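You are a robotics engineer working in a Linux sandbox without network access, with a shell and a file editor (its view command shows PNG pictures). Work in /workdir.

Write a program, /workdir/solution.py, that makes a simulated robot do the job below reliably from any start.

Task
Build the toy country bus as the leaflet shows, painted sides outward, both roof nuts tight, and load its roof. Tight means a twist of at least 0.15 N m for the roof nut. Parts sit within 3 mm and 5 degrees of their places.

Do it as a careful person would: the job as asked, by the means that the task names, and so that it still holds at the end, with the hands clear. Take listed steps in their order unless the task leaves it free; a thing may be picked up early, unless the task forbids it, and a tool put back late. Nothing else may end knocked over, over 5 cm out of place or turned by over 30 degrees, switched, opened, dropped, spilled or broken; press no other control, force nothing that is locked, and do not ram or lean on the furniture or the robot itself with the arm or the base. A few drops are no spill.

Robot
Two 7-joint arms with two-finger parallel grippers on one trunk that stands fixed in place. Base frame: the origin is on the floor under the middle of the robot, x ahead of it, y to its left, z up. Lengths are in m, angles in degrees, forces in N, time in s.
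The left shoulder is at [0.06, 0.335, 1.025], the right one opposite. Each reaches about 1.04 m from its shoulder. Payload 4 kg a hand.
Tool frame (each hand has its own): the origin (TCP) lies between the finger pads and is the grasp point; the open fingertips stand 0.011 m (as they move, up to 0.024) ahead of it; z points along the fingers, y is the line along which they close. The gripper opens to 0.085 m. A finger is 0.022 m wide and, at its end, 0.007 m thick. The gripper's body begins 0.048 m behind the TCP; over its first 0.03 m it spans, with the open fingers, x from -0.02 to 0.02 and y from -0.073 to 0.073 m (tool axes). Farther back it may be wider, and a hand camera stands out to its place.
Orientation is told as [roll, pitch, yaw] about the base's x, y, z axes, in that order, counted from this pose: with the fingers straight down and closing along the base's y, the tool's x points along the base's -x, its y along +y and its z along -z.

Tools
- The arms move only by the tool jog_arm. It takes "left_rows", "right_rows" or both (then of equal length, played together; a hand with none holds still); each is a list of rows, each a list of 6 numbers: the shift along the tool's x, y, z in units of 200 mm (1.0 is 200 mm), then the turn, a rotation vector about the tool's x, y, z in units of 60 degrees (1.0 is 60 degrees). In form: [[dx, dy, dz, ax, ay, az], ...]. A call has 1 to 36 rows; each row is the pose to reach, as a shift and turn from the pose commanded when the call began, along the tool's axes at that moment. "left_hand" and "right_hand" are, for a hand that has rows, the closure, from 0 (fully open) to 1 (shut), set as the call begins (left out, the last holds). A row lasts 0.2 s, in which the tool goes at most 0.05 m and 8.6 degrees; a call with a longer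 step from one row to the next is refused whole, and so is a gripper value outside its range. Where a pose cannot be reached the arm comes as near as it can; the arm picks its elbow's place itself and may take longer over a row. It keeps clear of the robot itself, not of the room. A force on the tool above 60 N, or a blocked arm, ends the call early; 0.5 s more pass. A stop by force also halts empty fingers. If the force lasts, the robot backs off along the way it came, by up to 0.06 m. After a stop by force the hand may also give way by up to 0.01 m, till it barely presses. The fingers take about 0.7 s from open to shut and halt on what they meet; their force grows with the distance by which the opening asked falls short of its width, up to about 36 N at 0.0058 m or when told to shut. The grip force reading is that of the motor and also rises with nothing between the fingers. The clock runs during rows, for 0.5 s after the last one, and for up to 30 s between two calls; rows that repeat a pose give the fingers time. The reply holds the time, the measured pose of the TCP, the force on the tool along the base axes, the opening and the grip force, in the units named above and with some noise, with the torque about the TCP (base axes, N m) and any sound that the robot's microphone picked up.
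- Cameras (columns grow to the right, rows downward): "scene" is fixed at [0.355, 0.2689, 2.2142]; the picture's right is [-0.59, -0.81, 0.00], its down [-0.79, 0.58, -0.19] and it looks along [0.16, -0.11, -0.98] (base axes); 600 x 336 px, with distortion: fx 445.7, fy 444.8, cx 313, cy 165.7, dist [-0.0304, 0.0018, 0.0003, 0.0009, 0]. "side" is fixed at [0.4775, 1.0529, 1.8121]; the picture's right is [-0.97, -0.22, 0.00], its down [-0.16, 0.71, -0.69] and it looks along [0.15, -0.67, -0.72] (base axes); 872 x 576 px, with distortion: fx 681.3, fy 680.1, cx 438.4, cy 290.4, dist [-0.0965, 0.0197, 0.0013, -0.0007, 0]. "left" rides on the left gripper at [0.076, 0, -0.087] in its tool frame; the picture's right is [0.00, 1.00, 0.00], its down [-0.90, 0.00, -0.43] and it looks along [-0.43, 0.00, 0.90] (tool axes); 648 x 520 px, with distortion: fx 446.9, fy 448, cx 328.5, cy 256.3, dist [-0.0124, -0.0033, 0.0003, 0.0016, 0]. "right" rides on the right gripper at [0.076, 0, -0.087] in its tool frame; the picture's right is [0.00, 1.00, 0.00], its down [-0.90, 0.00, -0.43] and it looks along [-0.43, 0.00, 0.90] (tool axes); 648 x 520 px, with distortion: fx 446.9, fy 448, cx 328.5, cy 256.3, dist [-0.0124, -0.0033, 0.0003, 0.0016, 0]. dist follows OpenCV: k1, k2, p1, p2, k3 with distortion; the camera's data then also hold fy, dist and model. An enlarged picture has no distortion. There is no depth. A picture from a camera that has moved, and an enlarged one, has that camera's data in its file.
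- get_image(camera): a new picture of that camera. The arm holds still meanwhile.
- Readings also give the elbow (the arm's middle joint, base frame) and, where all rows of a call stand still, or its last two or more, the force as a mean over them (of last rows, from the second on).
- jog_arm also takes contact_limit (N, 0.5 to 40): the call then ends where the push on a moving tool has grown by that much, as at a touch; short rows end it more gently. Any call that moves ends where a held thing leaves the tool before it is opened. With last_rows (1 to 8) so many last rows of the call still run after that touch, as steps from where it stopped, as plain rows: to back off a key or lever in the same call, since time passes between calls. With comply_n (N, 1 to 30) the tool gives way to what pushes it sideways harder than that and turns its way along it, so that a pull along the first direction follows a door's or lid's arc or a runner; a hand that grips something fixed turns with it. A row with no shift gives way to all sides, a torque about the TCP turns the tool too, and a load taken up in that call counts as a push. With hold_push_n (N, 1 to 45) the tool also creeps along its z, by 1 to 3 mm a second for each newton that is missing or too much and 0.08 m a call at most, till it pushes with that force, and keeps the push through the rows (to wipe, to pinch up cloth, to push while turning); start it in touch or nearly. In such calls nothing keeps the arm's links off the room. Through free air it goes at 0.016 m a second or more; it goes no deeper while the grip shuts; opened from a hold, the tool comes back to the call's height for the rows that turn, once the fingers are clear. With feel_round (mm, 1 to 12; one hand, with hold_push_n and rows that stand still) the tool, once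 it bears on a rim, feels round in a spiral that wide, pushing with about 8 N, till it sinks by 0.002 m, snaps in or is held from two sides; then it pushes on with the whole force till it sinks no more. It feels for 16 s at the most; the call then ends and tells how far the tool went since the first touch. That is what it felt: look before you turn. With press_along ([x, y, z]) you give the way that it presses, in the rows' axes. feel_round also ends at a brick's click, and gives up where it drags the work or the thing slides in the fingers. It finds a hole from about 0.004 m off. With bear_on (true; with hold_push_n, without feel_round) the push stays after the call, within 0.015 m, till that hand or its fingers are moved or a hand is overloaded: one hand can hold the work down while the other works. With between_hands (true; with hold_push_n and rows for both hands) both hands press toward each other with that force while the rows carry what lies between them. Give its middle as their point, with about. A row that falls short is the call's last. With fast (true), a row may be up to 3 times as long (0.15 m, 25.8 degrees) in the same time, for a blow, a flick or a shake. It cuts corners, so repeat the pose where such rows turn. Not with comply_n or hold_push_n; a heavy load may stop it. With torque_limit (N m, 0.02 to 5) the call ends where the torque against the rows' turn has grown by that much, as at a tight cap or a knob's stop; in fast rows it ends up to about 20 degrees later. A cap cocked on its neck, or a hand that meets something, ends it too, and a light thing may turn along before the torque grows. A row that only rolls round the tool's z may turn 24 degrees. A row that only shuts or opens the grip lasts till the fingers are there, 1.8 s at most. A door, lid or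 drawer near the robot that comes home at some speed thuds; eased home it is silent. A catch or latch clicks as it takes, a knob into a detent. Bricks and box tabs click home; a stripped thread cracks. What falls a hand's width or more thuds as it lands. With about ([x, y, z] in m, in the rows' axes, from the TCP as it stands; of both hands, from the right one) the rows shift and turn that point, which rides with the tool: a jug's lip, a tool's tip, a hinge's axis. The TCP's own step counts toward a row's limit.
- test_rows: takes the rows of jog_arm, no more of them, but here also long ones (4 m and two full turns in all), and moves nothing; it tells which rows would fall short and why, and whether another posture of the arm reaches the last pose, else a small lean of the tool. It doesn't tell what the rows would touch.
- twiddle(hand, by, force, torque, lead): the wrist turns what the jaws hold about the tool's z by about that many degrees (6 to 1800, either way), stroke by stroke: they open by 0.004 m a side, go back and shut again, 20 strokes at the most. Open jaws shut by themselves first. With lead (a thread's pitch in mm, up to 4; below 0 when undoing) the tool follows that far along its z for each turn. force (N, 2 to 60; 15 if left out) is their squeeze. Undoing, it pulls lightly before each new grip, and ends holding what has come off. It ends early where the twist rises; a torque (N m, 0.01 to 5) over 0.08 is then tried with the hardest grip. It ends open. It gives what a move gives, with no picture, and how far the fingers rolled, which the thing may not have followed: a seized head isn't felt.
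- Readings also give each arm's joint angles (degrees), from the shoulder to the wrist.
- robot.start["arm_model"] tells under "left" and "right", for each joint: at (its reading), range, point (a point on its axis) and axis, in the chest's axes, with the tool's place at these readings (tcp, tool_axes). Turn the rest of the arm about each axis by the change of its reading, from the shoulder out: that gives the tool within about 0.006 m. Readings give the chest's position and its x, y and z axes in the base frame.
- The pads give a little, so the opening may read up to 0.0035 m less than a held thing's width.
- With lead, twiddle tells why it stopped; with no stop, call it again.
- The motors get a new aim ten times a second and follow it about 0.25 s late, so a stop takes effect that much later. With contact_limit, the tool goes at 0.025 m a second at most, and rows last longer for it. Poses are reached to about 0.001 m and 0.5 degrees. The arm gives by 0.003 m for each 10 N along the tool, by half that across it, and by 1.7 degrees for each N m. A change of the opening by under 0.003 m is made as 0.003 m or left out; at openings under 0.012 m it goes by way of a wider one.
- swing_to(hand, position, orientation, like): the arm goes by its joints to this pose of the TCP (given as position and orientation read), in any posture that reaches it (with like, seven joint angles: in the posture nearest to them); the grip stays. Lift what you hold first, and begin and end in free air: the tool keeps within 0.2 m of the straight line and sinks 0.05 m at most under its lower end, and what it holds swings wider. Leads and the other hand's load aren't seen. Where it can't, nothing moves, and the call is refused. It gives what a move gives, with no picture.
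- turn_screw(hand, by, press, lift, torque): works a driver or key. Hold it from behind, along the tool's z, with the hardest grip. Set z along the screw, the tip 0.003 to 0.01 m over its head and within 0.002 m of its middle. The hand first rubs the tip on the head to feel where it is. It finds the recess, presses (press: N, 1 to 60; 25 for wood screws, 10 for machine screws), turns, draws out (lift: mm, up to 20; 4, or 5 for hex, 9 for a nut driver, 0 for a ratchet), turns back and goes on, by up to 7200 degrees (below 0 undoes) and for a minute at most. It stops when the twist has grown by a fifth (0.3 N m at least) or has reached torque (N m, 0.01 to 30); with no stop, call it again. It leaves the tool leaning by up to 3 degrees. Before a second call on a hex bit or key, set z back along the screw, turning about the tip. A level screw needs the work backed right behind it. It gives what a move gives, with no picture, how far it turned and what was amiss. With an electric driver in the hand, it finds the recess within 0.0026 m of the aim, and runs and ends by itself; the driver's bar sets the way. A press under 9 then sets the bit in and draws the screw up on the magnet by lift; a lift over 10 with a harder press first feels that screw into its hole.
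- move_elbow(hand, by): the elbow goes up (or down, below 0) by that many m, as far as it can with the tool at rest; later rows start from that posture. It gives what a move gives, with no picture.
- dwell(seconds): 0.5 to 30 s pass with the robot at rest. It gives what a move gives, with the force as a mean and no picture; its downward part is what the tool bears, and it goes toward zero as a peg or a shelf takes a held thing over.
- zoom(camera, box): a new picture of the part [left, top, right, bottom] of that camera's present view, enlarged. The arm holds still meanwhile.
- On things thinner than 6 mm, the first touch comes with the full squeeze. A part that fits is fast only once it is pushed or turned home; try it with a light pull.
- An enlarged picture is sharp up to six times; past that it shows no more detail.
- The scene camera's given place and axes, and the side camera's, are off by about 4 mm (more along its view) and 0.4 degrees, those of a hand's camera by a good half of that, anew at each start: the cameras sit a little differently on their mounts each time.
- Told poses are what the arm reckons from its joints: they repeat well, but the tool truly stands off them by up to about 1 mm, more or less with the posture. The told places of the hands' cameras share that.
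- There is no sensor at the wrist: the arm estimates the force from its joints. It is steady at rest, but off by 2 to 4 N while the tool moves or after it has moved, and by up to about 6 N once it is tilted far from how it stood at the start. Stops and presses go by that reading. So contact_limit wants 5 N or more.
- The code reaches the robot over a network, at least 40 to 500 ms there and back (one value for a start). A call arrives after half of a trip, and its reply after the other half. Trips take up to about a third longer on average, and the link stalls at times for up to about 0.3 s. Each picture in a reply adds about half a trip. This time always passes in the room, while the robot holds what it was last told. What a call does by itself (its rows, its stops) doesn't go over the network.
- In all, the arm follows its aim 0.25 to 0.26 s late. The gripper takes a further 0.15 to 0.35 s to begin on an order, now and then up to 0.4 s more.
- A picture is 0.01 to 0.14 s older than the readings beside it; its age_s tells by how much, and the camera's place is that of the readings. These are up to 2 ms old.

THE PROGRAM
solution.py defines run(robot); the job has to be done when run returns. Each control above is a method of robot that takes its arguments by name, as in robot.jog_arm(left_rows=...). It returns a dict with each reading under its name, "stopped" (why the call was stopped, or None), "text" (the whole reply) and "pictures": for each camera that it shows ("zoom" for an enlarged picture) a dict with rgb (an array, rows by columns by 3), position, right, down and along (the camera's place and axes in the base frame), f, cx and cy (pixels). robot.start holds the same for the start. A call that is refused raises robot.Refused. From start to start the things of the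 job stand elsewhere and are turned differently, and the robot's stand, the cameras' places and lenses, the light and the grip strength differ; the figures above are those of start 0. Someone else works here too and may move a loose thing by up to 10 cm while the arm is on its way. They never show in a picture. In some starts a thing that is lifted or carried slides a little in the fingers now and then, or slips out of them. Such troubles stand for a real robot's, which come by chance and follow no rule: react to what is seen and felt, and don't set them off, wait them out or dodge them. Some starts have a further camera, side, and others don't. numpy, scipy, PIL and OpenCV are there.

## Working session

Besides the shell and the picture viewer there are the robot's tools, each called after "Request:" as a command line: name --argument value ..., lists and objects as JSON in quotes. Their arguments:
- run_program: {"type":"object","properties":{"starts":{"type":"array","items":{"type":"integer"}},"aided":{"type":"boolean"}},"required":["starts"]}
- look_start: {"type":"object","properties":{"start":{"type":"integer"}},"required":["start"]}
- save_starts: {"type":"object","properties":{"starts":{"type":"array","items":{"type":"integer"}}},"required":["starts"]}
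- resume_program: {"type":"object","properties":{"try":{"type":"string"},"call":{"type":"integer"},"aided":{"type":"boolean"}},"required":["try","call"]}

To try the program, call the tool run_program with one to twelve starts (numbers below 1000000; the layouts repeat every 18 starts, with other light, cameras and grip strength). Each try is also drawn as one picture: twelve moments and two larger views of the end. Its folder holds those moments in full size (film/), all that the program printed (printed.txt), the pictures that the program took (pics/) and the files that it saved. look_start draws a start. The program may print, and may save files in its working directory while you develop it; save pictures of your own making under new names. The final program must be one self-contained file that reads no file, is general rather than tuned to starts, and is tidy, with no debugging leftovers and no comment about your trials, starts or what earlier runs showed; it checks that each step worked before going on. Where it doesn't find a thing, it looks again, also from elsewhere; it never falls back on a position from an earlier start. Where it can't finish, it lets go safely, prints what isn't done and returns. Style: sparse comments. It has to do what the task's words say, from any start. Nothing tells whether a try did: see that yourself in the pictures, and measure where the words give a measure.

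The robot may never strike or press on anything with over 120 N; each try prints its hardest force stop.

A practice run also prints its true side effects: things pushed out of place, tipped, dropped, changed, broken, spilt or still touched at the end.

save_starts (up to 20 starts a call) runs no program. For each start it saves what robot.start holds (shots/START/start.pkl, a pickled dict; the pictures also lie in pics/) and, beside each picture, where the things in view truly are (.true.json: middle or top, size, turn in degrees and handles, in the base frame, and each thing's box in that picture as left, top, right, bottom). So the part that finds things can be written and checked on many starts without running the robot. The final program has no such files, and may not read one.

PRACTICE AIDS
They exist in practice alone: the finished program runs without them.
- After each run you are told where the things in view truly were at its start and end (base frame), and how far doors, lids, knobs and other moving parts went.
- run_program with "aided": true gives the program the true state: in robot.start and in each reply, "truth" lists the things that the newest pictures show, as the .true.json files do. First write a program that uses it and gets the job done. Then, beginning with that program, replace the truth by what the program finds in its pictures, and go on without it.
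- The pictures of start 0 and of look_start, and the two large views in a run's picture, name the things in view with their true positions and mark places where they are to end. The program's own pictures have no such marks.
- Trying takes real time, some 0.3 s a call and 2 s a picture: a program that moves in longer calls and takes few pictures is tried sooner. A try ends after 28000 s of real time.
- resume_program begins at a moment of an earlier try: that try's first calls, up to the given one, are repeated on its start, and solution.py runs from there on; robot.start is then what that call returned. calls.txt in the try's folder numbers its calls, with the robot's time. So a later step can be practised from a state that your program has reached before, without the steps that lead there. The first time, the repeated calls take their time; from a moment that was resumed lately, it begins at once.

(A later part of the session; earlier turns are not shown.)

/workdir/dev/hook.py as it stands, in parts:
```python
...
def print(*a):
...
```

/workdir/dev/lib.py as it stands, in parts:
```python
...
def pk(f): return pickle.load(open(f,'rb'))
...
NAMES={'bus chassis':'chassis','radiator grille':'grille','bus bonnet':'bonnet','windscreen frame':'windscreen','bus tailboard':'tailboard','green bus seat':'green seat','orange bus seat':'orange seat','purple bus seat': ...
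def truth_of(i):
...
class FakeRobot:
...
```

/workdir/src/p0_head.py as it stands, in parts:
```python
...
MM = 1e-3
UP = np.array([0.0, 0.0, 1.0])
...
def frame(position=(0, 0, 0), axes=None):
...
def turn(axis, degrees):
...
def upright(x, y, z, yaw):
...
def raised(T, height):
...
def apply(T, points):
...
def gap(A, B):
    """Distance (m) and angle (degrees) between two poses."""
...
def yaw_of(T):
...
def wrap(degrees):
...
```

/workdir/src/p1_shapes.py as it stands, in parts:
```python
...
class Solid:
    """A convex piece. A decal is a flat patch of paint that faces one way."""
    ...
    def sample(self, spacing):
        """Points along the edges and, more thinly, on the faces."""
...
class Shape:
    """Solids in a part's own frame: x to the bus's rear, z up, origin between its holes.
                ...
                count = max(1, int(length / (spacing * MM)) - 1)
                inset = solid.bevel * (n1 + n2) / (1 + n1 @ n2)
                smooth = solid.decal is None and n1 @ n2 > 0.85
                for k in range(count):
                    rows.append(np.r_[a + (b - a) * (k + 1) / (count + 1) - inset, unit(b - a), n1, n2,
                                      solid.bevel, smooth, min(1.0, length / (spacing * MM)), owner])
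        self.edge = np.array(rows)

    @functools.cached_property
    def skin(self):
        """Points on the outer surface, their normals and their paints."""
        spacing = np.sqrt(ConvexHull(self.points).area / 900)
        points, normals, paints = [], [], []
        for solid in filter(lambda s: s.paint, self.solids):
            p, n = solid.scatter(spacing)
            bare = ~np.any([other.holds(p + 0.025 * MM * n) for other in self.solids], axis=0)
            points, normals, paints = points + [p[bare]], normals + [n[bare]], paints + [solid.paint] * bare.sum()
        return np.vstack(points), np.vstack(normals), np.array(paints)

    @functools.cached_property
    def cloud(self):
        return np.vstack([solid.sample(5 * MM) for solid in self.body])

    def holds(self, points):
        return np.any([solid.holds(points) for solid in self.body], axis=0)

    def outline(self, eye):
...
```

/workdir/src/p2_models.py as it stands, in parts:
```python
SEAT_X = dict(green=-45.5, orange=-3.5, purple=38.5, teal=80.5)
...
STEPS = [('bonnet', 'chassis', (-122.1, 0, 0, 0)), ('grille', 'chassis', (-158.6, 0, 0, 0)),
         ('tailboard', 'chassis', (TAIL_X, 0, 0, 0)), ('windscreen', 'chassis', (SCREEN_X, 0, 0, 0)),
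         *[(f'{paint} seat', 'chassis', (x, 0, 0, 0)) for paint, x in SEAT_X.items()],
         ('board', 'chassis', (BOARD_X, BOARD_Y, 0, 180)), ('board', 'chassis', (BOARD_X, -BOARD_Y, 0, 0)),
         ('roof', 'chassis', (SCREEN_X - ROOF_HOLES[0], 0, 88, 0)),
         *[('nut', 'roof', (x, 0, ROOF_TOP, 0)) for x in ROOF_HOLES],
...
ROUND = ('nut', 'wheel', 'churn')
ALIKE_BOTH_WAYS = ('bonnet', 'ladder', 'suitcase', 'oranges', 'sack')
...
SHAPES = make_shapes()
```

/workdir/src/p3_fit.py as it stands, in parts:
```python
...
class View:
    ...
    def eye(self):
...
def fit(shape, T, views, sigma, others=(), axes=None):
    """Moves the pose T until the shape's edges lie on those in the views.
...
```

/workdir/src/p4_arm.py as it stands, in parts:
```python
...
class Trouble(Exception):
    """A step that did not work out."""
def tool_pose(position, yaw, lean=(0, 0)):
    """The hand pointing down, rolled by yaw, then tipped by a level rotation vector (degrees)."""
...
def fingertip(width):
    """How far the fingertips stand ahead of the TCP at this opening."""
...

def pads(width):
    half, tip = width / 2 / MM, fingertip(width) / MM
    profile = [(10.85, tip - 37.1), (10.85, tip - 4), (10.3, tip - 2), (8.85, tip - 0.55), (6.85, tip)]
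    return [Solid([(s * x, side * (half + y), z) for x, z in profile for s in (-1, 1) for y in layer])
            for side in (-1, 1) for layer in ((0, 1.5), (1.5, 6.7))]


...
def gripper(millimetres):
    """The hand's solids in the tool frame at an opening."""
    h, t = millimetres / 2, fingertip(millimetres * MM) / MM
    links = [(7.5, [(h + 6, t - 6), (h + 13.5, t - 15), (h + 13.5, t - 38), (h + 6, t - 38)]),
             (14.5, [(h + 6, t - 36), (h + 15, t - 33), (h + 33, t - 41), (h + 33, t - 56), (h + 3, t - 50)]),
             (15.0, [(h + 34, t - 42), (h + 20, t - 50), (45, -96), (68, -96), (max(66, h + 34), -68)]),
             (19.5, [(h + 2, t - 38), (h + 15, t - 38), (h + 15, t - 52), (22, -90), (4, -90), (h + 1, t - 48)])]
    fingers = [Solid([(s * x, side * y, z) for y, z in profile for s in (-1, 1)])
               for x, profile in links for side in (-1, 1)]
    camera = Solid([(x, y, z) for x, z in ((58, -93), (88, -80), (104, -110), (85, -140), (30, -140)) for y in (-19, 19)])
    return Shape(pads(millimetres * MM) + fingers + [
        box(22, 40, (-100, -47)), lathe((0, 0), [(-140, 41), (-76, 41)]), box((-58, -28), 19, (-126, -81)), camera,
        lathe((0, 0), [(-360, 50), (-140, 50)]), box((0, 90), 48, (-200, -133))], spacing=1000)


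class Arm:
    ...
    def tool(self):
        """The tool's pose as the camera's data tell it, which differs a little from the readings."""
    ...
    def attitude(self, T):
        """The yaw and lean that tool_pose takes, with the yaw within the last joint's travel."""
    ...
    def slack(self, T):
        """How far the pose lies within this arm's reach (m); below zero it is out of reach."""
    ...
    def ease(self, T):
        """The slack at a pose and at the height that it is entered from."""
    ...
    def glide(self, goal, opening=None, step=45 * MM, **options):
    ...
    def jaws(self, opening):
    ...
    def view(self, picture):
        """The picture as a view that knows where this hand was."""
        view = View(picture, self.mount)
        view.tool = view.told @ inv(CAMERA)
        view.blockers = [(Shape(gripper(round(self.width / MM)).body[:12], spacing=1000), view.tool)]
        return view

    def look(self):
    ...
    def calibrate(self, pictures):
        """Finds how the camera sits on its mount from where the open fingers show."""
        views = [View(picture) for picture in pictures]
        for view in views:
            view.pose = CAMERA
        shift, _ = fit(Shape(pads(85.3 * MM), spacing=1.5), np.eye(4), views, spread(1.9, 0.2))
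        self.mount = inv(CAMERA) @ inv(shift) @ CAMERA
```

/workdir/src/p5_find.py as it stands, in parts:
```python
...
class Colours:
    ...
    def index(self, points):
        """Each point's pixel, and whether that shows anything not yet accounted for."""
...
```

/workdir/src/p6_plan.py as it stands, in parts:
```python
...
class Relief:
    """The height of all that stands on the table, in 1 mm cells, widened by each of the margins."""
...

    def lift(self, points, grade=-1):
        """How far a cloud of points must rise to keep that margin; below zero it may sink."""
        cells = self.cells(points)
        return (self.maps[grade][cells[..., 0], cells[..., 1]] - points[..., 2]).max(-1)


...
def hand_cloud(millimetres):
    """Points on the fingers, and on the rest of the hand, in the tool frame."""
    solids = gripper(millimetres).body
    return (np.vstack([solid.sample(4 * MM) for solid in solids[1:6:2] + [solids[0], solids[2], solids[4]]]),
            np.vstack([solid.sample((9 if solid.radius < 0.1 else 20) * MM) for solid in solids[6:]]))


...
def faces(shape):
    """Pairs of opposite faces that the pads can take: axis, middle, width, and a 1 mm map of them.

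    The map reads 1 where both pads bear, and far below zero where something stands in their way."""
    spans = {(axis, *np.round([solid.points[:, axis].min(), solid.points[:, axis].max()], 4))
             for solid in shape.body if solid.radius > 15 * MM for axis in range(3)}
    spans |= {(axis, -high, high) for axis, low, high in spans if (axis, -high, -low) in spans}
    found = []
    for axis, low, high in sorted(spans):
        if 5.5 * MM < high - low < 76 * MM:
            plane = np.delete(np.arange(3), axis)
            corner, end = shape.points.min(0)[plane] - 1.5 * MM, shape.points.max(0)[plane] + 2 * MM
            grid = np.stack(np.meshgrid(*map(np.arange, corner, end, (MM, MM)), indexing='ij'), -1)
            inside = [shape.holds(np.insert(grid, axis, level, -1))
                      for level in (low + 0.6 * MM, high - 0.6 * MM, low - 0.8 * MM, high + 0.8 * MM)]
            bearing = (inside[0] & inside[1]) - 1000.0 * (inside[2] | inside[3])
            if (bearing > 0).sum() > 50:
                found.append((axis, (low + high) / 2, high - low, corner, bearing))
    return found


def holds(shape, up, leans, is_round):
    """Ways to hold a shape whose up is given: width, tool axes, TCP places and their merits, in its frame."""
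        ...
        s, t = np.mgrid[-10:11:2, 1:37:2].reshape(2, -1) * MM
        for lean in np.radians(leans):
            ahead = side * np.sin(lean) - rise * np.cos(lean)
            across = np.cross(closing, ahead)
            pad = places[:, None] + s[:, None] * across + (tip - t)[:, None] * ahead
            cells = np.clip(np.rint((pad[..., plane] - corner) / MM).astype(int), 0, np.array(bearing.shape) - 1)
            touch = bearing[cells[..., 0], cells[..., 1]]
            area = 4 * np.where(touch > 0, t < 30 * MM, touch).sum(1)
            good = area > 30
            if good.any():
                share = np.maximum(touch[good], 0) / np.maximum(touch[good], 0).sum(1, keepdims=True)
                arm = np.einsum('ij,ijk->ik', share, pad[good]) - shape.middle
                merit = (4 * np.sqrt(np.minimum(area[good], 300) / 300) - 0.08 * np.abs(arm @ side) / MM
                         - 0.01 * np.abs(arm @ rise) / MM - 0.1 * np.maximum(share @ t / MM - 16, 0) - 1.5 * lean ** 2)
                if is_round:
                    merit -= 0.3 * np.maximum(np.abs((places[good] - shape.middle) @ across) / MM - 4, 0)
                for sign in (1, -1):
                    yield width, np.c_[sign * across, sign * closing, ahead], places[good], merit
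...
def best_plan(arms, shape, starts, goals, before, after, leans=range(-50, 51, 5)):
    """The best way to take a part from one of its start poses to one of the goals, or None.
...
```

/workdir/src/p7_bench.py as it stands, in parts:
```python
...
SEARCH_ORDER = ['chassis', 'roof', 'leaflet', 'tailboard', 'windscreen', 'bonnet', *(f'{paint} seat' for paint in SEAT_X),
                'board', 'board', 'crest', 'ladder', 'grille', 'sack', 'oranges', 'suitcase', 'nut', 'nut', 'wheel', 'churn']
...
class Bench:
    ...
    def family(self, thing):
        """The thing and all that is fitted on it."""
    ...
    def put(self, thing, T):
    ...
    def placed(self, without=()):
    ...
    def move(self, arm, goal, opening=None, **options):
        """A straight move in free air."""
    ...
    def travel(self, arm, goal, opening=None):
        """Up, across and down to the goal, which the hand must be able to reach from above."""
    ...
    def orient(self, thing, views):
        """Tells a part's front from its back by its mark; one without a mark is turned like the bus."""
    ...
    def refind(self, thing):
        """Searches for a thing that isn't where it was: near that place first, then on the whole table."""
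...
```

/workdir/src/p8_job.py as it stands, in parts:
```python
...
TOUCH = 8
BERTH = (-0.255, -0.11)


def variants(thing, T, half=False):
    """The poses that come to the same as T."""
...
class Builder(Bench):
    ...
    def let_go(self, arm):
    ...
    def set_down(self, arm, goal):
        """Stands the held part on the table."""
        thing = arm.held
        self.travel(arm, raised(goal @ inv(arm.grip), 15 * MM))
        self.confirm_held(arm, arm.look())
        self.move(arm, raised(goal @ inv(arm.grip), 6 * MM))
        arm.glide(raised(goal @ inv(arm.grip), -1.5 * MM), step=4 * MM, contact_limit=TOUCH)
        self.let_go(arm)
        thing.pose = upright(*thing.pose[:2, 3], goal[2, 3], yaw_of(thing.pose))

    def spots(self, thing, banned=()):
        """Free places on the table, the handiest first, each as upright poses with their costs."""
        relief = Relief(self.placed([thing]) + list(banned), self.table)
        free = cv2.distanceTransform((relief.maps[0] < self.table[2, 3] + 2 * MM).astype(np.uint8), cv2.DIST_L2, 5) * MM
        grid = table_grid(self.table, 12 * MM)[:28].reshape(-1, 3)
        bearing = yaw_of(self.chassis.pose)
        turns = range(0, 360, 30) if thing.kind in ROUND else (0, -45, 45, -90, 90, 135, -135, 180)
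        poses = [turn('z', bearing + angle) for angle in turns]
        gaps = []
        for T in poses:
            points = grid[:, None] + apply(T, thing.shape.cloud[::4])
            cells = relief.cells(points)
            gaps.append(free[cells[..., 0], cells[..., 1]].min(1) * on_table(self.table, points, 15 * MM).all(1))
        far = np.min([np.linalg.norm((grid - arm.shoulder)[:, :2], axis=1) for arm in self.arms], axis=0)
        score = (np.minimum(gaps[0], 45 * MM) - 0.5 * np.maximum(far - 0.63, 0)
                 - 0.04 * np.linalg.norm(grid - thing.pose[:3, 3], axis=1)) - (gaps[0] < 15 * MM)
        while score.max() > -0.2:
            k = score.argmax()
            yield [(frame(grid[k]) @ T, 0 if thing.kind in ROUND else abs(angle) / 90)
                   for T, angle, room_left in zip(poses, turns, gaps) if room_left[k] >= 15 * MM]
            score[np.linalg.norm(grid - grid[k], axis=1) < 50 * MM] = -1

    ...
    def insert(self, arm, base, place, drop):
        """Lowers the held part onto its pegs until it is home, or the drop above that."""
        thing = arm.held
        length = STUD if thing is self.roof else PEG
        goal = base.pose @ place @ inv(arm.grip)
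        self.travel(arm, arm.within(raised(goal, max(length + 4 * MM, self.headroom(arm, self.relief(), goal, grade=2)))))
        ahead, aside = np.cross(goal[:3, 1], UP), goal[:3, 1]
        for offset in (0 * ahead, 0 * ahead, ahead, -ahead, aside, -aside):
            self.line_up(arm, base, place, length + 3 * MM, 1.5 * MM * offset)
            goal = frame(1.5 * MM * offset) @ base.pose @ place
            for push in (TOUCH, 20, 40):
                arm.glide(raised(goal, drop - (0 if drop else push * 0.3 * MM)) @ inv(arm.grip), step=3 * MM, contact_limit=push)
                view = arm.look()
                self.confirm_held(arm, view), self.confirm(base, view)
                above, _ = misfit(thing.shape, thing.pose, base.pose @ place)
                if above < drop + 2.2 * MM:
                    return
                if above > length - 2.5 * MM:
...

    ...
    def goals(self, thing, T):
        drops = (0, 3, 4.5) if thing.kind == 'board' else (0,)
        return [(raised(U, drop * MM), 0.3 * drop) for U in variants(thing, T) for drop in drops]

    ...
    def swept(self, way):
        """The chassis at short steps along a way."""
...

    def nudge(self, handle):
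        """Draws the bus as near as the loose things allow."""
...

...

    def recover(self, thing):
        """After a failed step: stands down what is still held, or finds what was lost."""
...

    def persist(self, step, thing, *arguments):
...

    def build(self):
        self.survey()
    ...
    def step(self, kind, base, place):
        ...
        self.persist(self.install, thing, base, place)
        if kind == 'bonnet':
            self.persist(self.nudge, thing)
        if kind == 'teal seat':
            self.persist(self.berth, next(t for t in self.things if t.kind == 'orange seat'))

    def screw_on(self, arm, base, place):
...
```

```bash
cd /workdir && python3 - <<'E'
def sub(f,a,b,n=1):
    s=open(f).read(); assert s.count(a)>=1,(f,a); open(f,'w').write(s.replace(a,b))
sub('src/p4_arm.py','''def pads(width):
    half, tip = width / 2 / MM, fingertip(width) / MM
    profile = [(10.85, tip - 37.1), (10.85, tip - 4), (10.3, tip - 2), (8.85, tip - 0.55), (6.85, tip)]
    return [Solid([(s * x, side * (half + y), z) for x, z in profile for s in (-1, 1) for y in layer])
            for side in (-1, 1) for layer in ((0, 1.5), (1.5, 6.7))]
''','''def open_pads():
    half, tip = 42.65, fingertip(85.3 * MM) / MM
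    profile = [(10.85, tip - 37.1), (10.85, tip - 4), (10.3, tip - 2), (8.85, tip - 0.55), (6.85, tip)]
    return Shape([Solid([(s * x, side * (half + y), z) for x, z in profile for s in (-1, 1) for y in layer])
                  for side in (-1, 1) for layer in ((0, 1.5), (1.5, 6.7))], spacing=1.5)
''')
sub('src/p4_arm.py',"fit(Shape(pads(85.3 * MM), spacing=1.5), np.eye(4)","fit(open_pads(), np.eye(4)")
sub('src/p4_arm.py','''    links = [(7.5,''','''    links = [(11.0, [(h, t), (h + 7, t), (h + 7, t - 37.5), (h, t - 37.5)]),
             (7.5,''')
sub('src/p4_arm.py',"return Shape(pads(millimetres * MM) + fingers + [","return Shape(fingers + [")
sub('src/p4_arm.py',".body[:12]",".body[:10]")
sub('src/p6_plan.py','''    return (np.vstack([solid.sample(4 * MM) for solid in solids[1:6:2] + [solids[0], solids[2], solids[4]]]),
            np.vstack([solid.sample((9 if solid.radius < 0.1 else 20) * MM) for solid in solids[6:]]))''','''    return (np.vstack([solid.sample(4 * MM) for solid in solids[:4]]),
            np.vstack([solid.sample((9 if solid.radius < 0.1 else 20) * MM) for solid in solids[4:]]))''')
sub('src/p6_plan.py',"good = area > 30\n","good = (area > 45) & ((touch > 0) @ t > 3.3 * MM * (touch > 0).sum(1))\n")
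sub('src/p8_job.py',"drops = (0, 3, 4.5) if thing.kind == 'board' else (0,)\n        return [(raised(U, drop * MM), 0.3 * drop) for U in variants(thing, T) for drop in drops]",
 "return [(raised(U, DROPS.get(thing.kind, 0)), 0) for U in variants(thing, T)]")
sub('src/p8_job.py',"BERTH = (-0.255, -0.11)\n","BERTH = (-0.255, -0.11)\nDROPS = {'board': 6.5 * MM}\n")
sub('src/p8_job.py',"arm.glide(raised(goal @ inv(arm.grip), -1.5 * MM), step=4 * MM, contact_limit=TOUCH)","arm.glide(raised(goal @ inv(arm.grip), -6 * MM), step=3 * MM, contact_limit=TOUCH)")
sub('src/p8_job.py','''                arm.glide(raised(goal, drop - (0 if drop else push * 0.3 * MM)) @ inv(arm.grip), step=3 * MM, contact_limit=push)''','''                arm.glide(raised(goal, drop - 3 * MM - push * 0.3 * MM) @ inv(arm.grip), step=3 * MM, contact_limit=push)''')
sub('src/p8_job.py',"if above < drop + 2.2 * MM:","if above < max(drop + MM, 2.2 * MM):")
s=open('src/p8_job.py').read()
a=s.index('    def nudge('); b=s.index('    def recover(')
s=s[:a]+'''    def in_the_way(self, lane):
        relief, level = Relief(lane, self.table), self.table[2, 3] + 8 * MM
        return [t for t in self.things if t not in self.family(self.chassis) and t.pose is not None and t.kind != 'leaflet'
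                and relief.lift(apply(t.pose, t.shape.cloud) * (1, 1, 0) + level * UP, 5) > 0]

    def berth(self, handle, spot):
        """Clears a lane and slides the bus to a spot on the table that the hands reach more easily."""
        x, y, _ = apply(self.table, (*spot, 0))
        level = self.chassis.pose[2, 3]
        way = [upright(x, y, level, yaw_of(self.table) - 90)]
        lane = self.swept(way)
        for thing in sorted(self.in_the_way(lane), key=lambda t: t.pose[0, 3]):
            self.persist(self.restand, thing, lane)
        self.drag(handle, way)

'''+s[b:]
s=s.replace('''        if kind == 'bonnet':
            self.persist(self.nudge, thing)
        if kind == 'teal seat':
            self.persist(self.berth, next(t for t in self.things if t.kind == 'orange seat'))
''','''        if kind in BERTHS:
            handle, spot = BERTHS[kind]
            self.persist(self.berth, next(t for t in self.things if t.kind == handle), spot)
''').replace("BERTH = (-0.255, -0.11)\n","BERTHS = {'windscreen': ('bonnet', (-0.19, 0.06)), 'teal seat': ('orange seat', (-0.255, -0.11))}\n")
open('src/p8_job.py','w').write(s)
E
cat > dev/dry.py <<'E'
# dry run with perfect sight: python3 dry.py [-v] layouts...
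from lib import *
V='-v' in sys.argv
def f3(v): return '('+' '.join('%.0f'%x for x in v)+')'
def layout(i):
    tr=truth_of(i); extra=[]
    fs=glob.glob(f'/workdir/runs/*_start{i}/state_*.pkl')
    if os.path.exists(f'/workdir/dev/found{i}.pkl'): src=pk(f'/workdir/dev/found{i}.pkl')
    elif fs: src=list(zip(SEARCH_ORDER,[p for p,_ in pk(min(fs,key=lambda f:int(f.split('_')[-1][:-4])))['things']]))
    else: src=[x for x in pk('/workdir/dev/found1.pkl') if x[0]=='leaflet']
    return tr+[(n,T) for n,T in src if n not in NAMES.values()]
class Dry(Builder):
    def survey(s):
        for n,T in s.lay:
            t=next(t for t in s.things if t.kind==n and t.pose is None); t.pose=T
            if n in ALIKE_BOTH_WAYS: s.orient(t,None)
    def confirm(s,*a): return True
    def confirm_held(s,arm,v): arm.held.pose=arm.tool@arm.grip; return True
    def refit(s,shape,T,*a): return T,1
    def take(s,thing,p,*a,**k):
        arm=p.arm; st=p.start@p.grasp; g=p.goal@p.grasp; s.want=p.width; s.target=thing
        line=f'{thing.kind} m{p.merit:.1f} {arm.hand} w{p.width/MM:.0f} o{p.opening/MM:.0f} at {f3(p.grasp[:3,3]/MM)} yaw {arm.attitude(st)[0]:.0f}>{arm.attitude(g)[0]:.0f} lean {f3(arm.attitude(st)[1])} ease {arm.ease(st)/MM:.0f} {arm.ease(g)/MM:.0f} {f3(p.start[:2,3]/MM)}>{f3(p.goal[:2,3]/MM)}'
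        s.takes.append(thing.kind)
        if V or (p.merit<1 and thing.kind!='board') or p.merit<-1: print('  ',line)
        Builder.take(s,thing,p,*a,**k)
    def screw_on(s,arm,base,place):
        s.travel(arm,base.pose@place@inv(arm.grip)); s.let_go(arm)
    def step(s,kind,*a):
        if any(t.kind==kind and t.pose is not None for t in s.things): Builder.step(s,kind,*a)
def follow(a,poses,opening=None,**o):
    b=a.robot.b
    if opening is not None: a.width=max(opening,b.want if opening==0 and b.want else 0); b.want=0 if opening==0 else b.want
    stop=None
    for T in poses:
        if a.slack(T)<-6*MM: b.warn(f'reach {a.slack(T)/MM:.0f}')
        pts=apply(T,np.vstack(hand_cloud(round(a.width/MM))))
        if 'contact_limit' in o:
            if a.held:
                P=apply(T@a.grip,a.held.shape.points); lv=b.floor(a)
                if P[:,2].min()<lv: T=raised(T,lv-P[:,2].min()); stop='touch'
        else:
            if a.held and a.aim is not T: pts=np.vstack([pts,apply(raised(T@a.grip,MM),a.held.shape.cloud)])
            for t in b.things:
                if t.pose is None or t is a.held or (t is b.target and a.width<=b.span+MM) or (b.dragging and t in b.family(b.chassis)): continue
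                q=apply(inv(t.pose),pts); q=q[np.linalg.norm(q-t.shape.middle,axis=1)<t.shape.radius]
                if len(q) and t.shape.holds(q).any(): b.warn(f'touches {t.kind}')
        a.aim=a.pose=T
        if stop: break
    if a.held: b.span=a.span
    return stop
def floor(s,a):
    p=(a.tool@a.grip)[:3,3]; q=apply(inv(s.chassis.pose),p)
    if abs(q[0])>0.17 or abs(q[1])>0.055: return 0.74
    return 0.79+(0.088 if a.held is s.roof else 0.0965 if q[2]>0.08 else DROPS.get(a.held.kind,0)*0.8)
Dry.floor=floor
def warn(s,w):
    w=(s.takes[-1] if s.takes else '')+': '+w
    if w not in s.warned: s.warned.add(w); print('   !',w)
Dry.warn=warn
_drag=Dry.drag
def drag(s,*a):
    s.dragging=True; _drag(s,*a); s.dragging=False
Dry.drag=drag
Arm.follow=follow; Arm.look=lambda a:None
for i in [int(a) for a in sys.argv[1:] if a!='-v']:
    r=FakeRobot(i); b=r.b=Dry(r); b.lay=layout(i); b.takes=[]; b.warned=set(); b.want=b.span=0; b.target=None; b.dragging=False; t0=time.time(); print('layout',i,len(b.lay))
    try: b.build()
    except Trouble as e: print('  FAILED',e)
    print('   takes',len(b.takes),'%.0fs'%(time.time()-t0),[k for k,c in collections.Counter(b.takes).items() if c>1])
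E
cd dev; export OMP_NUM_THREADS=1 OPENBLAS_NUM_THREADS=1; python3 dry.py -v 13 2>&1 | cut -c1-170 | uniq | head -60
```

```text
layout 13 22
   bonnet m3.9 left w56 o68 at (0 0 30) yaw 179>187 lean (-0 -10) ease 182 48 (609 212)>(764 182)
   ! bonnet: reach -29
   ! bonnet: reach -9
   ! bonnet: touches bonnet
   grille m3.5 left w68 o80 at (-8 0 32) yaw 273>277 lean (-10 -1) ease 86 24 (657 511)>(760 218)
   ! grille: reach -28
   ! grille: reach -50
   ! grille: reach -72
   ! grille: reach -94
   ! grille: reach -116
   ! grille: reach -132
   ! grille: reach -110
   ! grille: reach -88
   ! grille: reach -66
   ! grille: reach -44
   ! grille: reach -22
   ! grille: reach -43
   ! grille: reach -21
   ! grille: reach -7
   ! grille: reach -29
   ! grille: reach -51
   ! grille: reach -73
   ! grille: reach -95
   ! grille: reach -117
   ! grille: reach -131
   ! grille: reach -109
   ! grille: reach -87
   ! grille: reach -65
   ! grille: reach -42
   ! grille: reach -20
   ! grille: reach -461
   ! grille: touches grille
   ! grille: touches windscreen
   ! grille: reach -25
   ! grille: reach -49
   ! grille: reach -97
   ! grille: reach -121
   ! grille: reach -125
   ! grille: reach -102
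   ! grille: reach -78
   ! grille: reach -54
   ! grille: reach -30
   ! grille: reach -10
   ! grille: reach -32
   ! grille: reach -76
   ! grille: reach -98
   ! grille: reach -120
   ! grille: reach -128
   ! grille: reach -105
   ! grille: reach -83
   ! grille: reach -61
   ! grille: reach -39
   ! grille: reach -17
   ! grille: touches bonnet
   ! grille: reach -11
   ! grille: reach -33
   ! grille: reach -55
   ! grille: reach -77
   ! grille: reach -99
```

```bash
cd /workdir/dev; sed -i "s/    b=a.robot.b$/    b=a.robot.b; a.roll=0/; s/b.warn(f'reach {a.slack(T)\/MM:.0f}')/b.warn(f'reach {round(a.slack(T)\/MM,-1):.0f}')/" dry.py; export OMP_NUM_THREADS=1 OPENBLAS_NUM_THREADS=1; python3 dry.py -v 13 2>&1 | cut -c1-170 | uniq | head -50
```

```text
layout 13 22
   bonnet m3.9 left w56 o68 at (0 0 30) yaw 179>187 lean (-0 -10) ease 182 48 (609 212)>(764 182)
   ! bonnet: reach -30
   ! bonnet: reach -10
   ! bonnet: touches bonnet
   grille m3.5 left w68 o80 at (-8 0 32) yaw 273>277 lean (-10 -1) ease 86 24 (657 511)>(760 218)
   ! grille: touches grille
   tailboard m3.1 left w16 o28 at (0 -8 93) yaw 201>187 lean (13 -33) ease 95 25 (651 355)>(794 -61)
   windscreen m3.0 left w12 o24 at (0 -5 100) yaw 201>187 lean (5 -14) ease 180 47 (663 456)>(769 144)
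   crest m4.0 left w12 o24 at (0 0 27) yaw 164>187 lean (0 -0) ease 171 182 (611 285)>(602 356)
   sack m3.8 right w48 o60 at (0 -2 36) yaw 180>187 lean (0 -10) ease 126 121 (655 -82)>(554 -400)
   ! sack: reach -90
   ! sack: reach -60
   ! sack: reach -40
   ! sack: reach -20
   ! sack: touches sack
   board m3.3 left w12 o20 at (5 0 31) yaw 270>277 lean (20 0) ease 32 109 (668 108)>(662 500)
   bonnet m3.8 left w56 o68 at (-2 0 32) yaw 277>270 lean (-15 -2) ease 22 98 (764 182)>(680 262)
   green seat m2.6 left w74 o85 at (5 0 38) yaw 97>90 lean (0 -0) ease 59 76 (584 -69)>(680 185)
   ! green seat: touches green seat
   orange seat m3.6 left w8 o20 at (9 -5 58) yaw 162>180 lean (-6 -19) ease 40 165 (612 -211)>(680 143)
   purple seat m3.8 left w8 o20 at (9 0 48) yaw 177>180 lean (-0 -5) ease 26 72 (590 -140)>(680 101)
   teal seat m0.8 left w74 o85 at (8 0 38) yaw 254>270 lean (-34 10) ease 7 96 (579 -277)>(680 59)
   ! teal seat: touches teal seat
   board m4.0 left w12 o24 at (0 0 27) yaw 269>270 lean (0 -0) ease 51 190 (550 64)>(554 500)
   orange seat m3.9 left w8 o20 at (9 0 47) yaw 180>180 lean (0 -0) ease 61 46 (680 143)>(615 -26)
   board m0.9 left w12 o24 at (-5 0 39) yaw 270>90 lean (5 -0) ease 183 14 (554 500)>(660 -49)
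   ! board: touches green seat
   ! board: touches orange seat
   ! board: touches purple seat
   ! board: touches teal seat
   board m1.4 left w12 o24 at (5 0 39) yaw 97>90 lean (0 -0) ease 100 72 (662 500)>(570 -49)
   roof m2.8 left w6 o18 at (-3 -53 37) yaw 290>270 lean (-9 -3) ease 12 37 (830 430)>(615 -42)
Trying again: no way was found to move the nut.
  FAILED the step with the nut failed again and again
   takes 17 17s ['bonnet', 'board', 'orange seat']
```

```bash
cd /workdir/dev; sed -i "s/s.want=p.width; s.target=thing/s.want=s.span=p.width; s.target=thing/; s/DROPS.get(a.held.kind,0)\*0.8/DROPS.get(a.held.kind,0)*0.95/" dry.py; python3 - <<'E'
s=open('dry.py').read()
s=s.replace("            if n in ALIKE_BOTH_WAYS: s.orient(t,None)\n","            if n in ALIKE_BOTH_WAYS: s.orient(t,None)\n        for a in s.arms: a.aim=a.pose=tool_pose((0.42, 0.55 * a.side, 1.03), 180, (0, -15))\n")
open('dry.py','w').write(s)
E
export OMP_NUM_THREADS=1 OPENBLAS_NUM_THREADS=1; python3 - <<'E'
from lib import *
sh=SHAPES['nut']
print([(f[0],f[1],f[2],(f[4]>0).sum()) for f in faces(sh)], [s.radius for s in sh.body])
for w,axes,places,merit in holds(sh,UP,[0,20,40],True): print(w,axes[:,2].round(2),len(places),merit.max(),(places[merit.argmax()]/MM).round(1))
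print([(n,T[:2,3].round(3)) for n,T in pk('found13.pkl') if n in ROUND])
E
```

```text
[] [np.float64(0.013840610535666412), np.float64(0.007110731326663946)]
[('nut', array([ 0.783, -0.309])), ('nut', array([ 0.727, -0.402])), ('wheel', array([ 0.826, -0.21 ])), ('churn', array([ 0.736, -0.146]))]
```

```bash
cd /workdir/dev; sed -i "s/if solid.radius > 15 \* MM for axis/if solid.radius > min(15 * MM, 0.9 * shape.radius) for axis/" ../src/p6_plan.py; export OMP_NUM_THREADS=1 OPENBLAS_NUM_THREADS=1; python3 dry.py -v 13 2>&1 | cut -c1-170 | uniq | sed -n '/roof m/,$p'; (python3 dry.py 0 1 2 3 4 5 6 7 8 > /tmp/a.txt 2>&1 & python3 dry.py 9 10 11 12 14 15 16 17 > /tmp/b.txt 2>&1; wait); cat /tmp/a.txt /tmp/b.txt | cut -c1-150 | uniq | head -120
```

```text
   roof m2.8 left w6 o18 at (-3 -53 37) yaw 290>270 lean (-9 -3) ease 12 37 (830 430)>(615 -42)
   nut m0.6 right w25 o37 at (3 0 27) yaw 154>210 lean (-0 -0) ease 1 15 (783 -309)>(615 55)
   ! nut: touches windscreen
   nut m2.3 right w25 o37 at (0 0 27) yaw 96>270 lean (-0 -0) ease 51 100 (727 -402)>(615 -152)
   ! nut: touches tailboard
   ladder m3.1 right w38 o50 at (8 0 95) yaw 247>270 lean (9 -4) ease 162 108 (626 -339)>(641 -186)
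   crest m3.0 left w12 o24 at (0 0 39) yaw 187>180 lean (0 -0) ease 179 74 (602 356)>(615 80)
   wheel m2.1 right w44 o56 at (-3 0 27) yaw 178>90 lean (-1 -15) ease 28 48 (826 -210)>(615 -108)
   churn m2.8 right w27 o39 at (-5 0 28) yaw 125>150 lean (4 3) ease 9 67 (736 -146)>(593 -54)
   suitcase m3.9 right w20 o32 at (0 0 40) yaw 256>270 lean (0 0) ease 87 41 (692 -339)>(639 -56)
   oranges m2.7 right w32 o44 at (2 0 31) yaw 98>90 lean (10 1) ease 77 46 (695 -229)>(637 4)
   sack m3.8 right w48 o60 at (0 2 37) yaw 187>180 lean (-1 5) ease 170 29 (554 -400)>(593 4)
   takes 26 20s ['bonnet', 'crest', 'sack', 'board', 'orange seat', 'nut']
layout 0 22
   grille m-1.7 left w14 o26 at (0 25 58) yaw 178>178 lean (-1 -35) ease 101 142 (590 536)>(783 232)
Trying again: no grasp was found to move the bus.
  FAILED the step with the bonnet failed again and again
   takes 8 12s ['grille']
layout 1 22
   teal seat m-0.0 right w74 o85 at (0 0 50) yaw 250>270 lean (9 -3) ease 189 5 (590 -292)>(680 60)
   ! board: touches windscreen
   ! board: touches green seat
   ! board: touches orange seat
   ! board: touches purple seat
   ! board: touches teal seat
   ! nut: touches windscreen
   ! nut: touches tailboard
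   takes 27 21s ['bonnet', 'crest', 'board', 'orange seat', 'sack', 'nut']
layout 2 22
   ! nut: touches windscreen
   ! nut: touches tailboard
   takes 27 22s ['bonnet', 'crest', 'board', 'orange seat', 'sack', 'nut']
layout 3 22
   board m-1.1 left w12 o20 at (-22 0 36) yaw 90>90 lean (-40 0) ease 4 33 (626 -340)>(614 488)
   ! board: touches green seat
   ! board: touches orange seat
   ! board: touches purple seat
   ! board: touches teal seat
   ! nut: touches windscreen
   ! nut: touches tailboard
   takes 28 24s ['bonnet', 'crest', 'board', 'roof', 'orange seat', 'sack', 'nut']
layout 4 17
   ! board: touches windscreen
   ! board: touches green seat
   ! board: touches orange seat
   ! board: touches purple seat
   ! board: touches teal seat
   takes 22 18s ['bonnet', 'crest', 'board', 'roof', 'orange seat', 'sack']
layout 5 17
   teal seat m-0.0 right w74 o85 at (0 0 50) yaw 259>270 lean (10 -2) ease 167 5 (621 -286)>(680 60)
   ! board: touches green seat
   ! board: touches orange seat
   ! board: touches purple seat
   ! board: touches teal seat
   takes 21 17s ['bonnet', 'board', 'roof', 'orange seat', 'sack']
layout 6 22
   ! nut: touches windscreen
   ! nut: touches tailboard
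   takes 27 20s ['bonnet', 'board', 'crest', 'orange seat', 'sack', 'nut']
layout 7 22
   grille m-1.9 left w14 o26 at (0 25 56) yaw 166>176 lean (-10 -39) ease 116 167 (595 543)>(778 221)
Trying again: no grasp was found to move the bus.
  FAILED the step with the bonnet failed again and again
   takes 7 9s []
layout 8 17
Trying again: no way was found to move the board.
Trying again: the step with the board failed again and again.
Trying again: no way was found to move the board.
Trying again: the step with the board failed again and again.
Trying again: no way was found to move the board.
Trying again: the step with the board failed again and again.
Trying again: no way was found to move the board.
Trying again: the step with the board failed again and again.
Trying again: no way was found to move the board.
Trying again: the step with the board failed again and again.
  FAILED the step with the orange seat failed again and again
   takes 12 65s ['bonnet']
layout 9 17
   ! board: touches green seat
   ! board: touches orange seat
   ! board: touches purple seat
   ! board: touches teal seat
   takes 21 17s ['bonnet', 'board', 'roof', 'orange seat', 'sack']
layout 10 22
   ! nut: touches windscreen
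   ! nut: touches tailboard
   takes 29 24s ['bonnet', 'crest', 'board', 'roof', 'orange seat', 'sack', 'nut']
layout 11 17
   teal seat m0.6 left w74 o85 at (8 0 41) yaw 78>90 lean (-39 8) ease 13 100 (584 -295)>(680 60)
   ! board: touches green seat
   ! board: touches orange seat
   ! board: touches purple seat
   ! board: touches teal seat
   takes 22 17s ['bonnet', 'board', 'crest', 'roof', 'orange seat', 'sack']
layout 12 17
   ! board: touches green seat
   ! board: touches orange seat
   ! board: touches purple seat
   ! board: touches teal seat
   takes 21 17s ['bonnet', 'crest', 'board', 'orange seat', 'sack']
layout 14 17
   teal seat m-0.0 right w74 o85 at (0 0 50) yaw 241>270 lean (9 -5) ease 181 4 (589 -294)>(680 59)
   takes 22 18s ['bonnet', 'crest', 'board', 'roof', 'orange seat', 'sack']
layout 15 17
   takes 23 19s ['bonnet', 'crest', 'green seat', 'board', 'roof', 'orange seat', 'sack']
layout 16 17
   takes 22 18s ['bonnet', 'crest', 'board', 'roof', 'orange seat', 'sack']
layout 17 22
   teal seat m0.7 left w74 o85 at (8 0 41) yaw 89>90 lean (-40 1) ease 15 99 (621 -294)>(680 59)
   ! board: touches green seat
   ! board: touches orange seat
   ! board: touches purple seat
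   ! board: touches teal seat
   ! nut: touches windscreen
   ! nut: touches tailboard
   takes 29 23s ['bonnet', 'crest', 'board', 'roof', 'orange seat', 'sack', 'nut']
```

```bash
cd /workdir && cat > dev/ed.py <<'E'
def sub(f,a,b):
    f='/workdir/'+f; s=open(f).read(); assert s.count(a)==1,(f,a,s.count(a)); open(f,'w').write(s.replace(a,b))
def between(f,a,b,new):
    f='/workdir/'+f; s=open(f).read(); i=s.index(a); j=s.index(b,i+1) if b else len(s); open(f,'w').write(s[:i]+new+s[j:])
E
cd dev; python3 - <<'E'
from ed import *
sub('src/p6_plan.py','''    def lift(self, points, grade=-1):''','''    @functools.cached_property
    def distances(self):
        bare = self.maps[0] < self.maps[0].min() + MM
        return cv2.distanceTransform(bare.astype(np.uint8), cv2.DIST_L2, 5) * MM

    def clearance(self, points):
        """The level distance from a cloud of points to the nearest thing."""
        cells = self.cells(points)
        return self.distances[cells[..., 0], cells[..., 1]].min(-1)

    def lift(self, points, grade=-1):''')
J='src/p8_job.py'
sub(J,"        free = cv2.distanceTransform((relief.maps[0] < self.table[2, 3] + 2 * MM).astype(np.uint8), cv2.DIST_L2, 5) * MM\n","")
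sub(J,'''            cells = relief.cells(points)
            gaps.append(free[cells[..., 0], cells[..., 1]].min(1) * on_table''','''            gaps.append(relief.clearance(points) * on_table''')
between(J,'    def drag(','    def recover(','''    def drag(self, goal):
        """Slides the bus to the goal by a part that is fitted on it."""
        bus, shift = self.family(self.chassis), goal @ inv(self.chassis.pose)
        before, after = self.relief(), Relief(self.placed(bus) + [(t.shape, shift @ t.pose) for t in bus], self.table)
        plans = {t: best_plan(self.arms, t.shape, [(t.pose, HANDLES[t.kind])], [(shift @ t.pose, 0)], before, after)
                 for t in bus if t.kind in HANDLES}
        handle = max((t for t in plans if plans[t]), key=lambda t: plans[t].merit, default=None)
        if not handle:
            raise Trouble('no grasp was found to move the bus')
        arm, relative = plans[handle].arm, inv(self.chassis.pose) @ handle.pose
        self.take(handle, plans[handle])
        arm.held, tool = None, goal @ relative @ inv(arm.grip)
        arm.glide(raised(tool, arm.tool[2, 3] - tool[2, 3]), step=12 * MM)
        T = arm.tool @ arm.grip @ inv(relative)
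        self.put(self.chassis, upright(*T[:2, 3], goal[2, 3], yaw_of(T)))
        arm.jaws(plans[handle].opening)
        self.move(arm, raised(arm.tool, 45 * MM))
        if not self.confirm(self.chassis, arm.look()):
            self.refind(self.chassis)

    def swept(self, goal):
        """The chassis's poses on its way to the goal."""
        T = self.chassis.pose
        return [upright(*(T + share * (goal - T))[:3, 3], yaw_of(T) + share * wrap(yaw_of(goal) - yaw_of(T)))
                for share in np.linspace(0, 1, 9)]

    def nudge(self):
        """Draws the bus as near to the shoulders as the loose things allow."""
        relief, T = self.relief(self.family(self.chassis)), self.chassis.pose
        outline = self.chassis.shape.cloud[::3]
        needed = min(38 * MM, relief.clearance(apply(T, outline)))

        def effort(U):
            places = apply(U, np.array([(-158, 0, 0), (SEAT_X['green'], 0, 0), (SEAT_X['teal'], 0, 0)]) * MM)
            reach = np.min([np.linalg.norm((places - arm.shoulder)[:, :2], axis=1) for arm in self.arms], axis=0)
            return np.maximum(reach - 0.68, 0).sum() + 0.1 * gap(T, U)[0] + abs(wrap(yaw_of(U) + 90)) * 0.5 * MM

        poses = [frame((-dx * MM, dy * MM, 0)) @ T @ turn('z', angle)
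                 for dx in range(0, 130, 8) for dy in range(-20, 110, 10) for angle in range(-12, 13, 3)]
        for goal in sorted(poses, key=effort):
            if effort(goal) > effort(T) - 25 * MM:
                return
            if (relief.clearance(apply(goal, outline)) >= needed
                    and min(relief.clearance(apply(U, outline)) for U in self.swept(goal)) > 8 * MM):
                return self.drag(goal)

    def berth_pose(self):
        """Where both hands reach the bus from straight above."""
        return upright(*apply(self.table, BERTH)[:2], self.chassis.pose[2, 3], yaw_of(self.table) - 90)

    def clear_lane(self, kinds):
        """Stands aside the things of these kinds that lie between the bus and its berth."""
        lane = [(self.chassis.shape, T) for T in self.swept(self.berth_pose())]
        relief = Relief(lane, self.table)
        loose = [t for t in self.things if t.kind in kinds and t.pose is not None and not t.base]
        for thing in sorted(loose, key=lambda t: t.pose[0, 3]):
            if relief.clearance(apply(thing.pose, thing.shape.cloud)) < 12 * MM:
                self.persist(self.restand, thing, lane)

    def berth(self):
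        self.clear_lane([kind for kind, _, _ in STEPS])
        self.drag(self.berth_pose())

''')
between(J,'    def recover(','    def build(','''    def recover(self):
        """After a failed step: stands down what is still held, or finds what was lost."""
        for arm in (a for a in self.arms if a.held):
            if arm.jaws(0) > arm.span - 5 * MM:
                self.set_down(arm, next(self.spots(arm.held))[0][0])
            else:
                lost, arm.held = arm.held, None
                lost.pose = arm.tool @ arm.grip
                self.refind(lost)

    def persist(self, step, *arguments):
        for attempt in range(5):
            try:
                return step(*arguments)
            except Trouble as trouble:
                print(f'Trying again: {trouble}.')
                self.recover()
        raise Trouble(f'a step failed again and again')

''')
between(J,'        if kind in BERTHS:','    def screw_on','''        if kind == 'windscreen':
            self.clear_lane(['board'])
        if kind in ('bonnet', 'windscreen'):
            self.persist(self.nudge)
        if kind == 'teal seat':
            self.persist(self.berth)

''')
between(J,'BERTHS = ','DROPS',"BERTH = (-0.255, -0.11, 0)\nHANDLES = {'bonnet': 0.5, 'windscreen': 1.0, 'orange seat': 0.0, 'purple seat': 0.2}\n")
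sub('dev/dry.py',"b.warn(f'touches {t.kind}')","(b.takes[-1],t.kind[-4:]) in (('board','seat'),('nut','reen'),('nut','oard')) or b.warn(f'touches {t.kind}')")
E
cat > dryall.sh <<'E'
export OMP_NUM_THREADS=1 OPENBLAS_NUM_THREADS=1; cd /workdir/dev
(python3 dry.py $1 0 1 2 3 4 5 6 7 8 > /tmp/a.txt 2>&1 & python3 dry.py $1 9 10 11 12 13 14 15 16 17 > /tmp/b.txt 2>&1; wait); cat /tmp/a.txt /tmp/b.txt | cut -c1-150 | uniq > /tmp/all.txt
E
bash dryall.sh; head -90 /tmp/all.txt
```

```text
layout 0 22
   bonnet m0.4 left w55 o67 at (0 0 30) yaw 178>190 lean (-0 -10) ease 36 72 (781 196)>(740 194)
   bonnet m0.4 left w56 o68 at (0 0 31) yaw 280>292 lean (-5 -1) ease 32 37 (740 194)>(675 197)
   nut m0.7 right w25 o37 at (3 0 27) yaw 156>210 lean (-0 -0) ease 2 15 (780 -396)>(615 55)
   nut m0.9 right w25 o37 at (-5 0 29) yaw 183>90 lean (1 -20) ease 22 108 (868 -248)>(674 -400)
   takes 27 26s ['bonnet', 'board', 'orange seat', 'sack', 'nut']
layout 1 22
   bonnet m0.4 left w55 o67 at (0 0 30) yaw 178>184 lean (-0 -5) ease 37 56 (749 188)>(729 187)
   bonnet m0.4 left w56 o68 at (0 0 31) yaw 274>277 lean (-5 -0) ease 38 81 (729 187)>(682 187)
   teal seat m-0.1 right w74 o85 at (0 0 38) yaw 250>277 lean (5 -2) ease 192 1 (590 -292)>(707 -14)
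   ! board: touches windscreen
   takes 27 25s ['bonnet', 'board', 'orange seat', 'sack', 'nut']
layout 2 22
   bonnet m0.4 left w55 o67 at (0 0 30) yaw 180>183 lean (0 -5) ease 44 59 (748 209)>(734 218)
   takes 26 23s ['bonnet', 'board', 'orange seat', 'sack', 'nut']
layout 3 22
   bonnet m0.4 left w56 o68 at (0 0 30) yaw 184>184 lean (0 -5) ease 30 82 (756 187)>(708 217)
   bonnet m0.4 left w56 o68 at (0 0 31) yaw 274>280 lean (-5 -0) ease 63 80 (708 217)>(624 226)
   takes 26 24s ['bonnet', 'board', 'orange seat', 'sack', 'nut']
layout 4 17
   bonnet m1.0 left w55 o67 at (0 10 48) yaw 182>176 lean (0 -0) ease 22 20 (727 204)>(731 223)
   ! board: touches windscreen
   takes 20 20s ['bonnet', 'board', 'orange seat', 'sack']
layout 5 17
   bonnet m0.4 left w56 o68 at (0 0 30) yaw 175>184 lean (-0 -5) ease 29 58 (764 209)>(737 229)
   bonnet m0.4 left w56 o68 at (0 0 31) yaw 274>271 lean (-5 -0) ease 37 111 (737 229)>(623 240)
   takes 21 20s ['bonnet', 'board', 'orange seat', 'sack']
layout 6 22
   bonnet m0.5 left w56 o68 at (0 0 31) yaw 274>274 lean (0 -0) ease 30 49 (731 189)>(715 209)
   takes 26 24s ['bonnet', 'board', 'orange seat', 'sack', 'nut']
layout 7 22
   bonnet m0.4 left w56 o68 at (0 0 30) yaw 176>182 lean (-1 -10) ease 37 74 (776 184)>(739 195)
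   bonnet m0.4 left w56 o68 at (0 0 31) yaw 272>284 lean (-5 -0) ease 27 61 (739 195)>(689 191)
   ! board: touches windscreen
   nut m1.0 right w25 o37 at (-5 0 29) yaw 219>90 lean (13 -16) ease 23 132 (845 -212)>(650 -436)
   takes 28 26s ['bonnet', 'board', 'orange seat', 'sack', 'wheel', 'nut']
layout 8 17
   bonnet m0.4 left w56 o68 at (0 0 30) yaw 175>181 lean (-0 -5) ease 31 58 (761 202)>(732 203)
   bonnet m0.4 left w56 o68 at (0 0 31) yaw 271>277 lean (-5 -0) ease 38 81 (732 203)>(663 192)
   takes 21 20s ['bonnet', 'board', 'orange seat', 'sack']
layout 9 17
   bonnet m0.5 left w56 o68 at (0 0 31) yaw 274>271 lean (0 -0) ease 33 43 (727 186)>(718 187)
   bonnet m0.4 left w56 o68 at (0 0 31) yaw 271>277 lean (-5 -0) ease 49 95 (718 187)>(633 246)
   takes 20 20s ['bonnet', 'board', 'orange seat']
layout 10 22
   orange seat m0.8 left w8 o20 at (9 -2 56) yaw 176>180 lean (-1 -10) ease 41 89 (738 90)>(615 -26)
   takes 26 24s ['board', 'orange seat', 'sack', 'nut']
layout 11 17
   teal seat m0.6 left w74 o85 at (8 0 41) yaw 78>98 lean (-39 8) ease 13 68 (584 -295)>(726 -10)
   takes 20 18s ['bonnet', 'board', 'orange seat', 'sack']
layout 12 17
   bonnet m0.4 left w56 o68 at (0 0 31) yaw 271>274 lean (-5 -0) ease 27 57 (742 196)>(719 255)
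   bonnet m0.4 left w56 o68 at (0 0 31) yaw 274>274 lean (-5 -0) ease 57 102 (719 255)>(655 235)
   takes 21 20s ['bonnet', 'board', 'orange seat', 'sack']
layout 13 22
   bonnet m0.4 left w56 o68 at (0 0 30) yaw 187>184 lean (1 -10) ease 48 59 (764 182)>(762 222)
   bonnet m0.3 left w56 o68 at (-2 0 32) yaw 274>262 lean (-15 -1) ease 22 28 (762 222)>(740 251)
   teal seat m0.8 left w74 o85 at (8 0 38) yaw 254>262 lean (-34 10) ease 7 40 (579 -277)>(712 51)
   nut m0.6 right w25 o37 at (3 0 27) yaw 154>210 lean (-0 -0) ease 1 15 (783 -309)>(615 55)
   takes 27 27s ['bonnet', 'board', 'orange seat', 'crest', 'sack', 'nut']
layout 14 17
   bonnet m0.4 left w56 o68 at (-2 0 32) yaw 272>284 lean (-15 -1) ease 29 76 (750 198)>(700 194)
   takes 21 22s ['bonnet', 'board', 'orange seat', 'teal seat', 'sack']
layout 15 17
   bonnet m0.4 left w56 o68 at (0 0 30) yaw 183>186 lean (1 -10) ease 40 93 (774 180)>(727 230)
   bonnet m0.4 left w56 o68 at (0 0 31) yaw 276>288 lean (-5 -1) ease 48 62 (727 230)>(662 245)
   teal seat m1.0 left w74 o85 at (10 0 41) yaw 90>108 lean (-40 -0) ease 22 111 (611 -299)>(725 52)
   takes 21 20s ['bonnet', 'board', 'orange seat', 'sack']
layout 16 17
   bonnet m0.5 left w56 o68 at (0 0 31) yaw 274>271 lean (0 -0) ease 33 43 (731 212)>(722 213)
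   bonnet m0.4 left w56 o68 at (0 0 31) yaw 271>283 lean (-5 -0) ease 48 72 (722 213)>(640 229)
   takes 21 21s ['bonnet', 'board', 'orange seat', 'sack']
layout 17 22
   bonnet m0.5 left w56 o68 at (0 0 31) yaw 269>272 lean (0 -0) ease 34 55 (729 203)>(707 203)
   teal seat m0.7 left w74 o85 at (10 0 44) yaw 89>92 lean (-45 1) ease 25 68 (621 -294)>(714 0)
   takes 27 25s ['bonnet', 'board', 'orange seat', 'sack', 'nut']
```

```bash
cd /workdir/dev; python3 - <<'E'
from ed import *
J='src/p8_job.py'
sub(J,'''        before, after = self.relief(), Relief(self.placed(bus) + [(t.shape, shift @ t.pose) for t in bus], self.table)
''','''        before, after = self.relief(), self.relief(bus)
''')
sub('dev/dry.py',"or b.warn(f'touches {t.kind}')","or b.warn(f'touches {t.kind} in {sys._getframe(2).f_code.co_name}<{sys._getframe(3).f_code.co_name}<{sys._getframe(4).f_code.co_name} at {f3(q[t.shape.holds(q)][0]/MM)}' if V else f'touches {t.kind}')")
E
export OMP_NUM_THREADS=1 OPENBLAS_NUM_THREADS=1; python3 dry.py -v 1 | grep -B1 -A1 '!' | cut -c1-170 | head -20
```

```text
   board m0.8 left w12 o24 at (-5 0 39) yaw 274>90 lean (5 0) ease 143 12 (554 416)>(660 -49)
   ! board: touches windscreen in move<insert<install at (8 47 13)
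   board m1.4 left w12 o24 at (5 0 39) yaw 94>90 lean (0 -0) ease 117 70 (626 440)>(570 -49)
```

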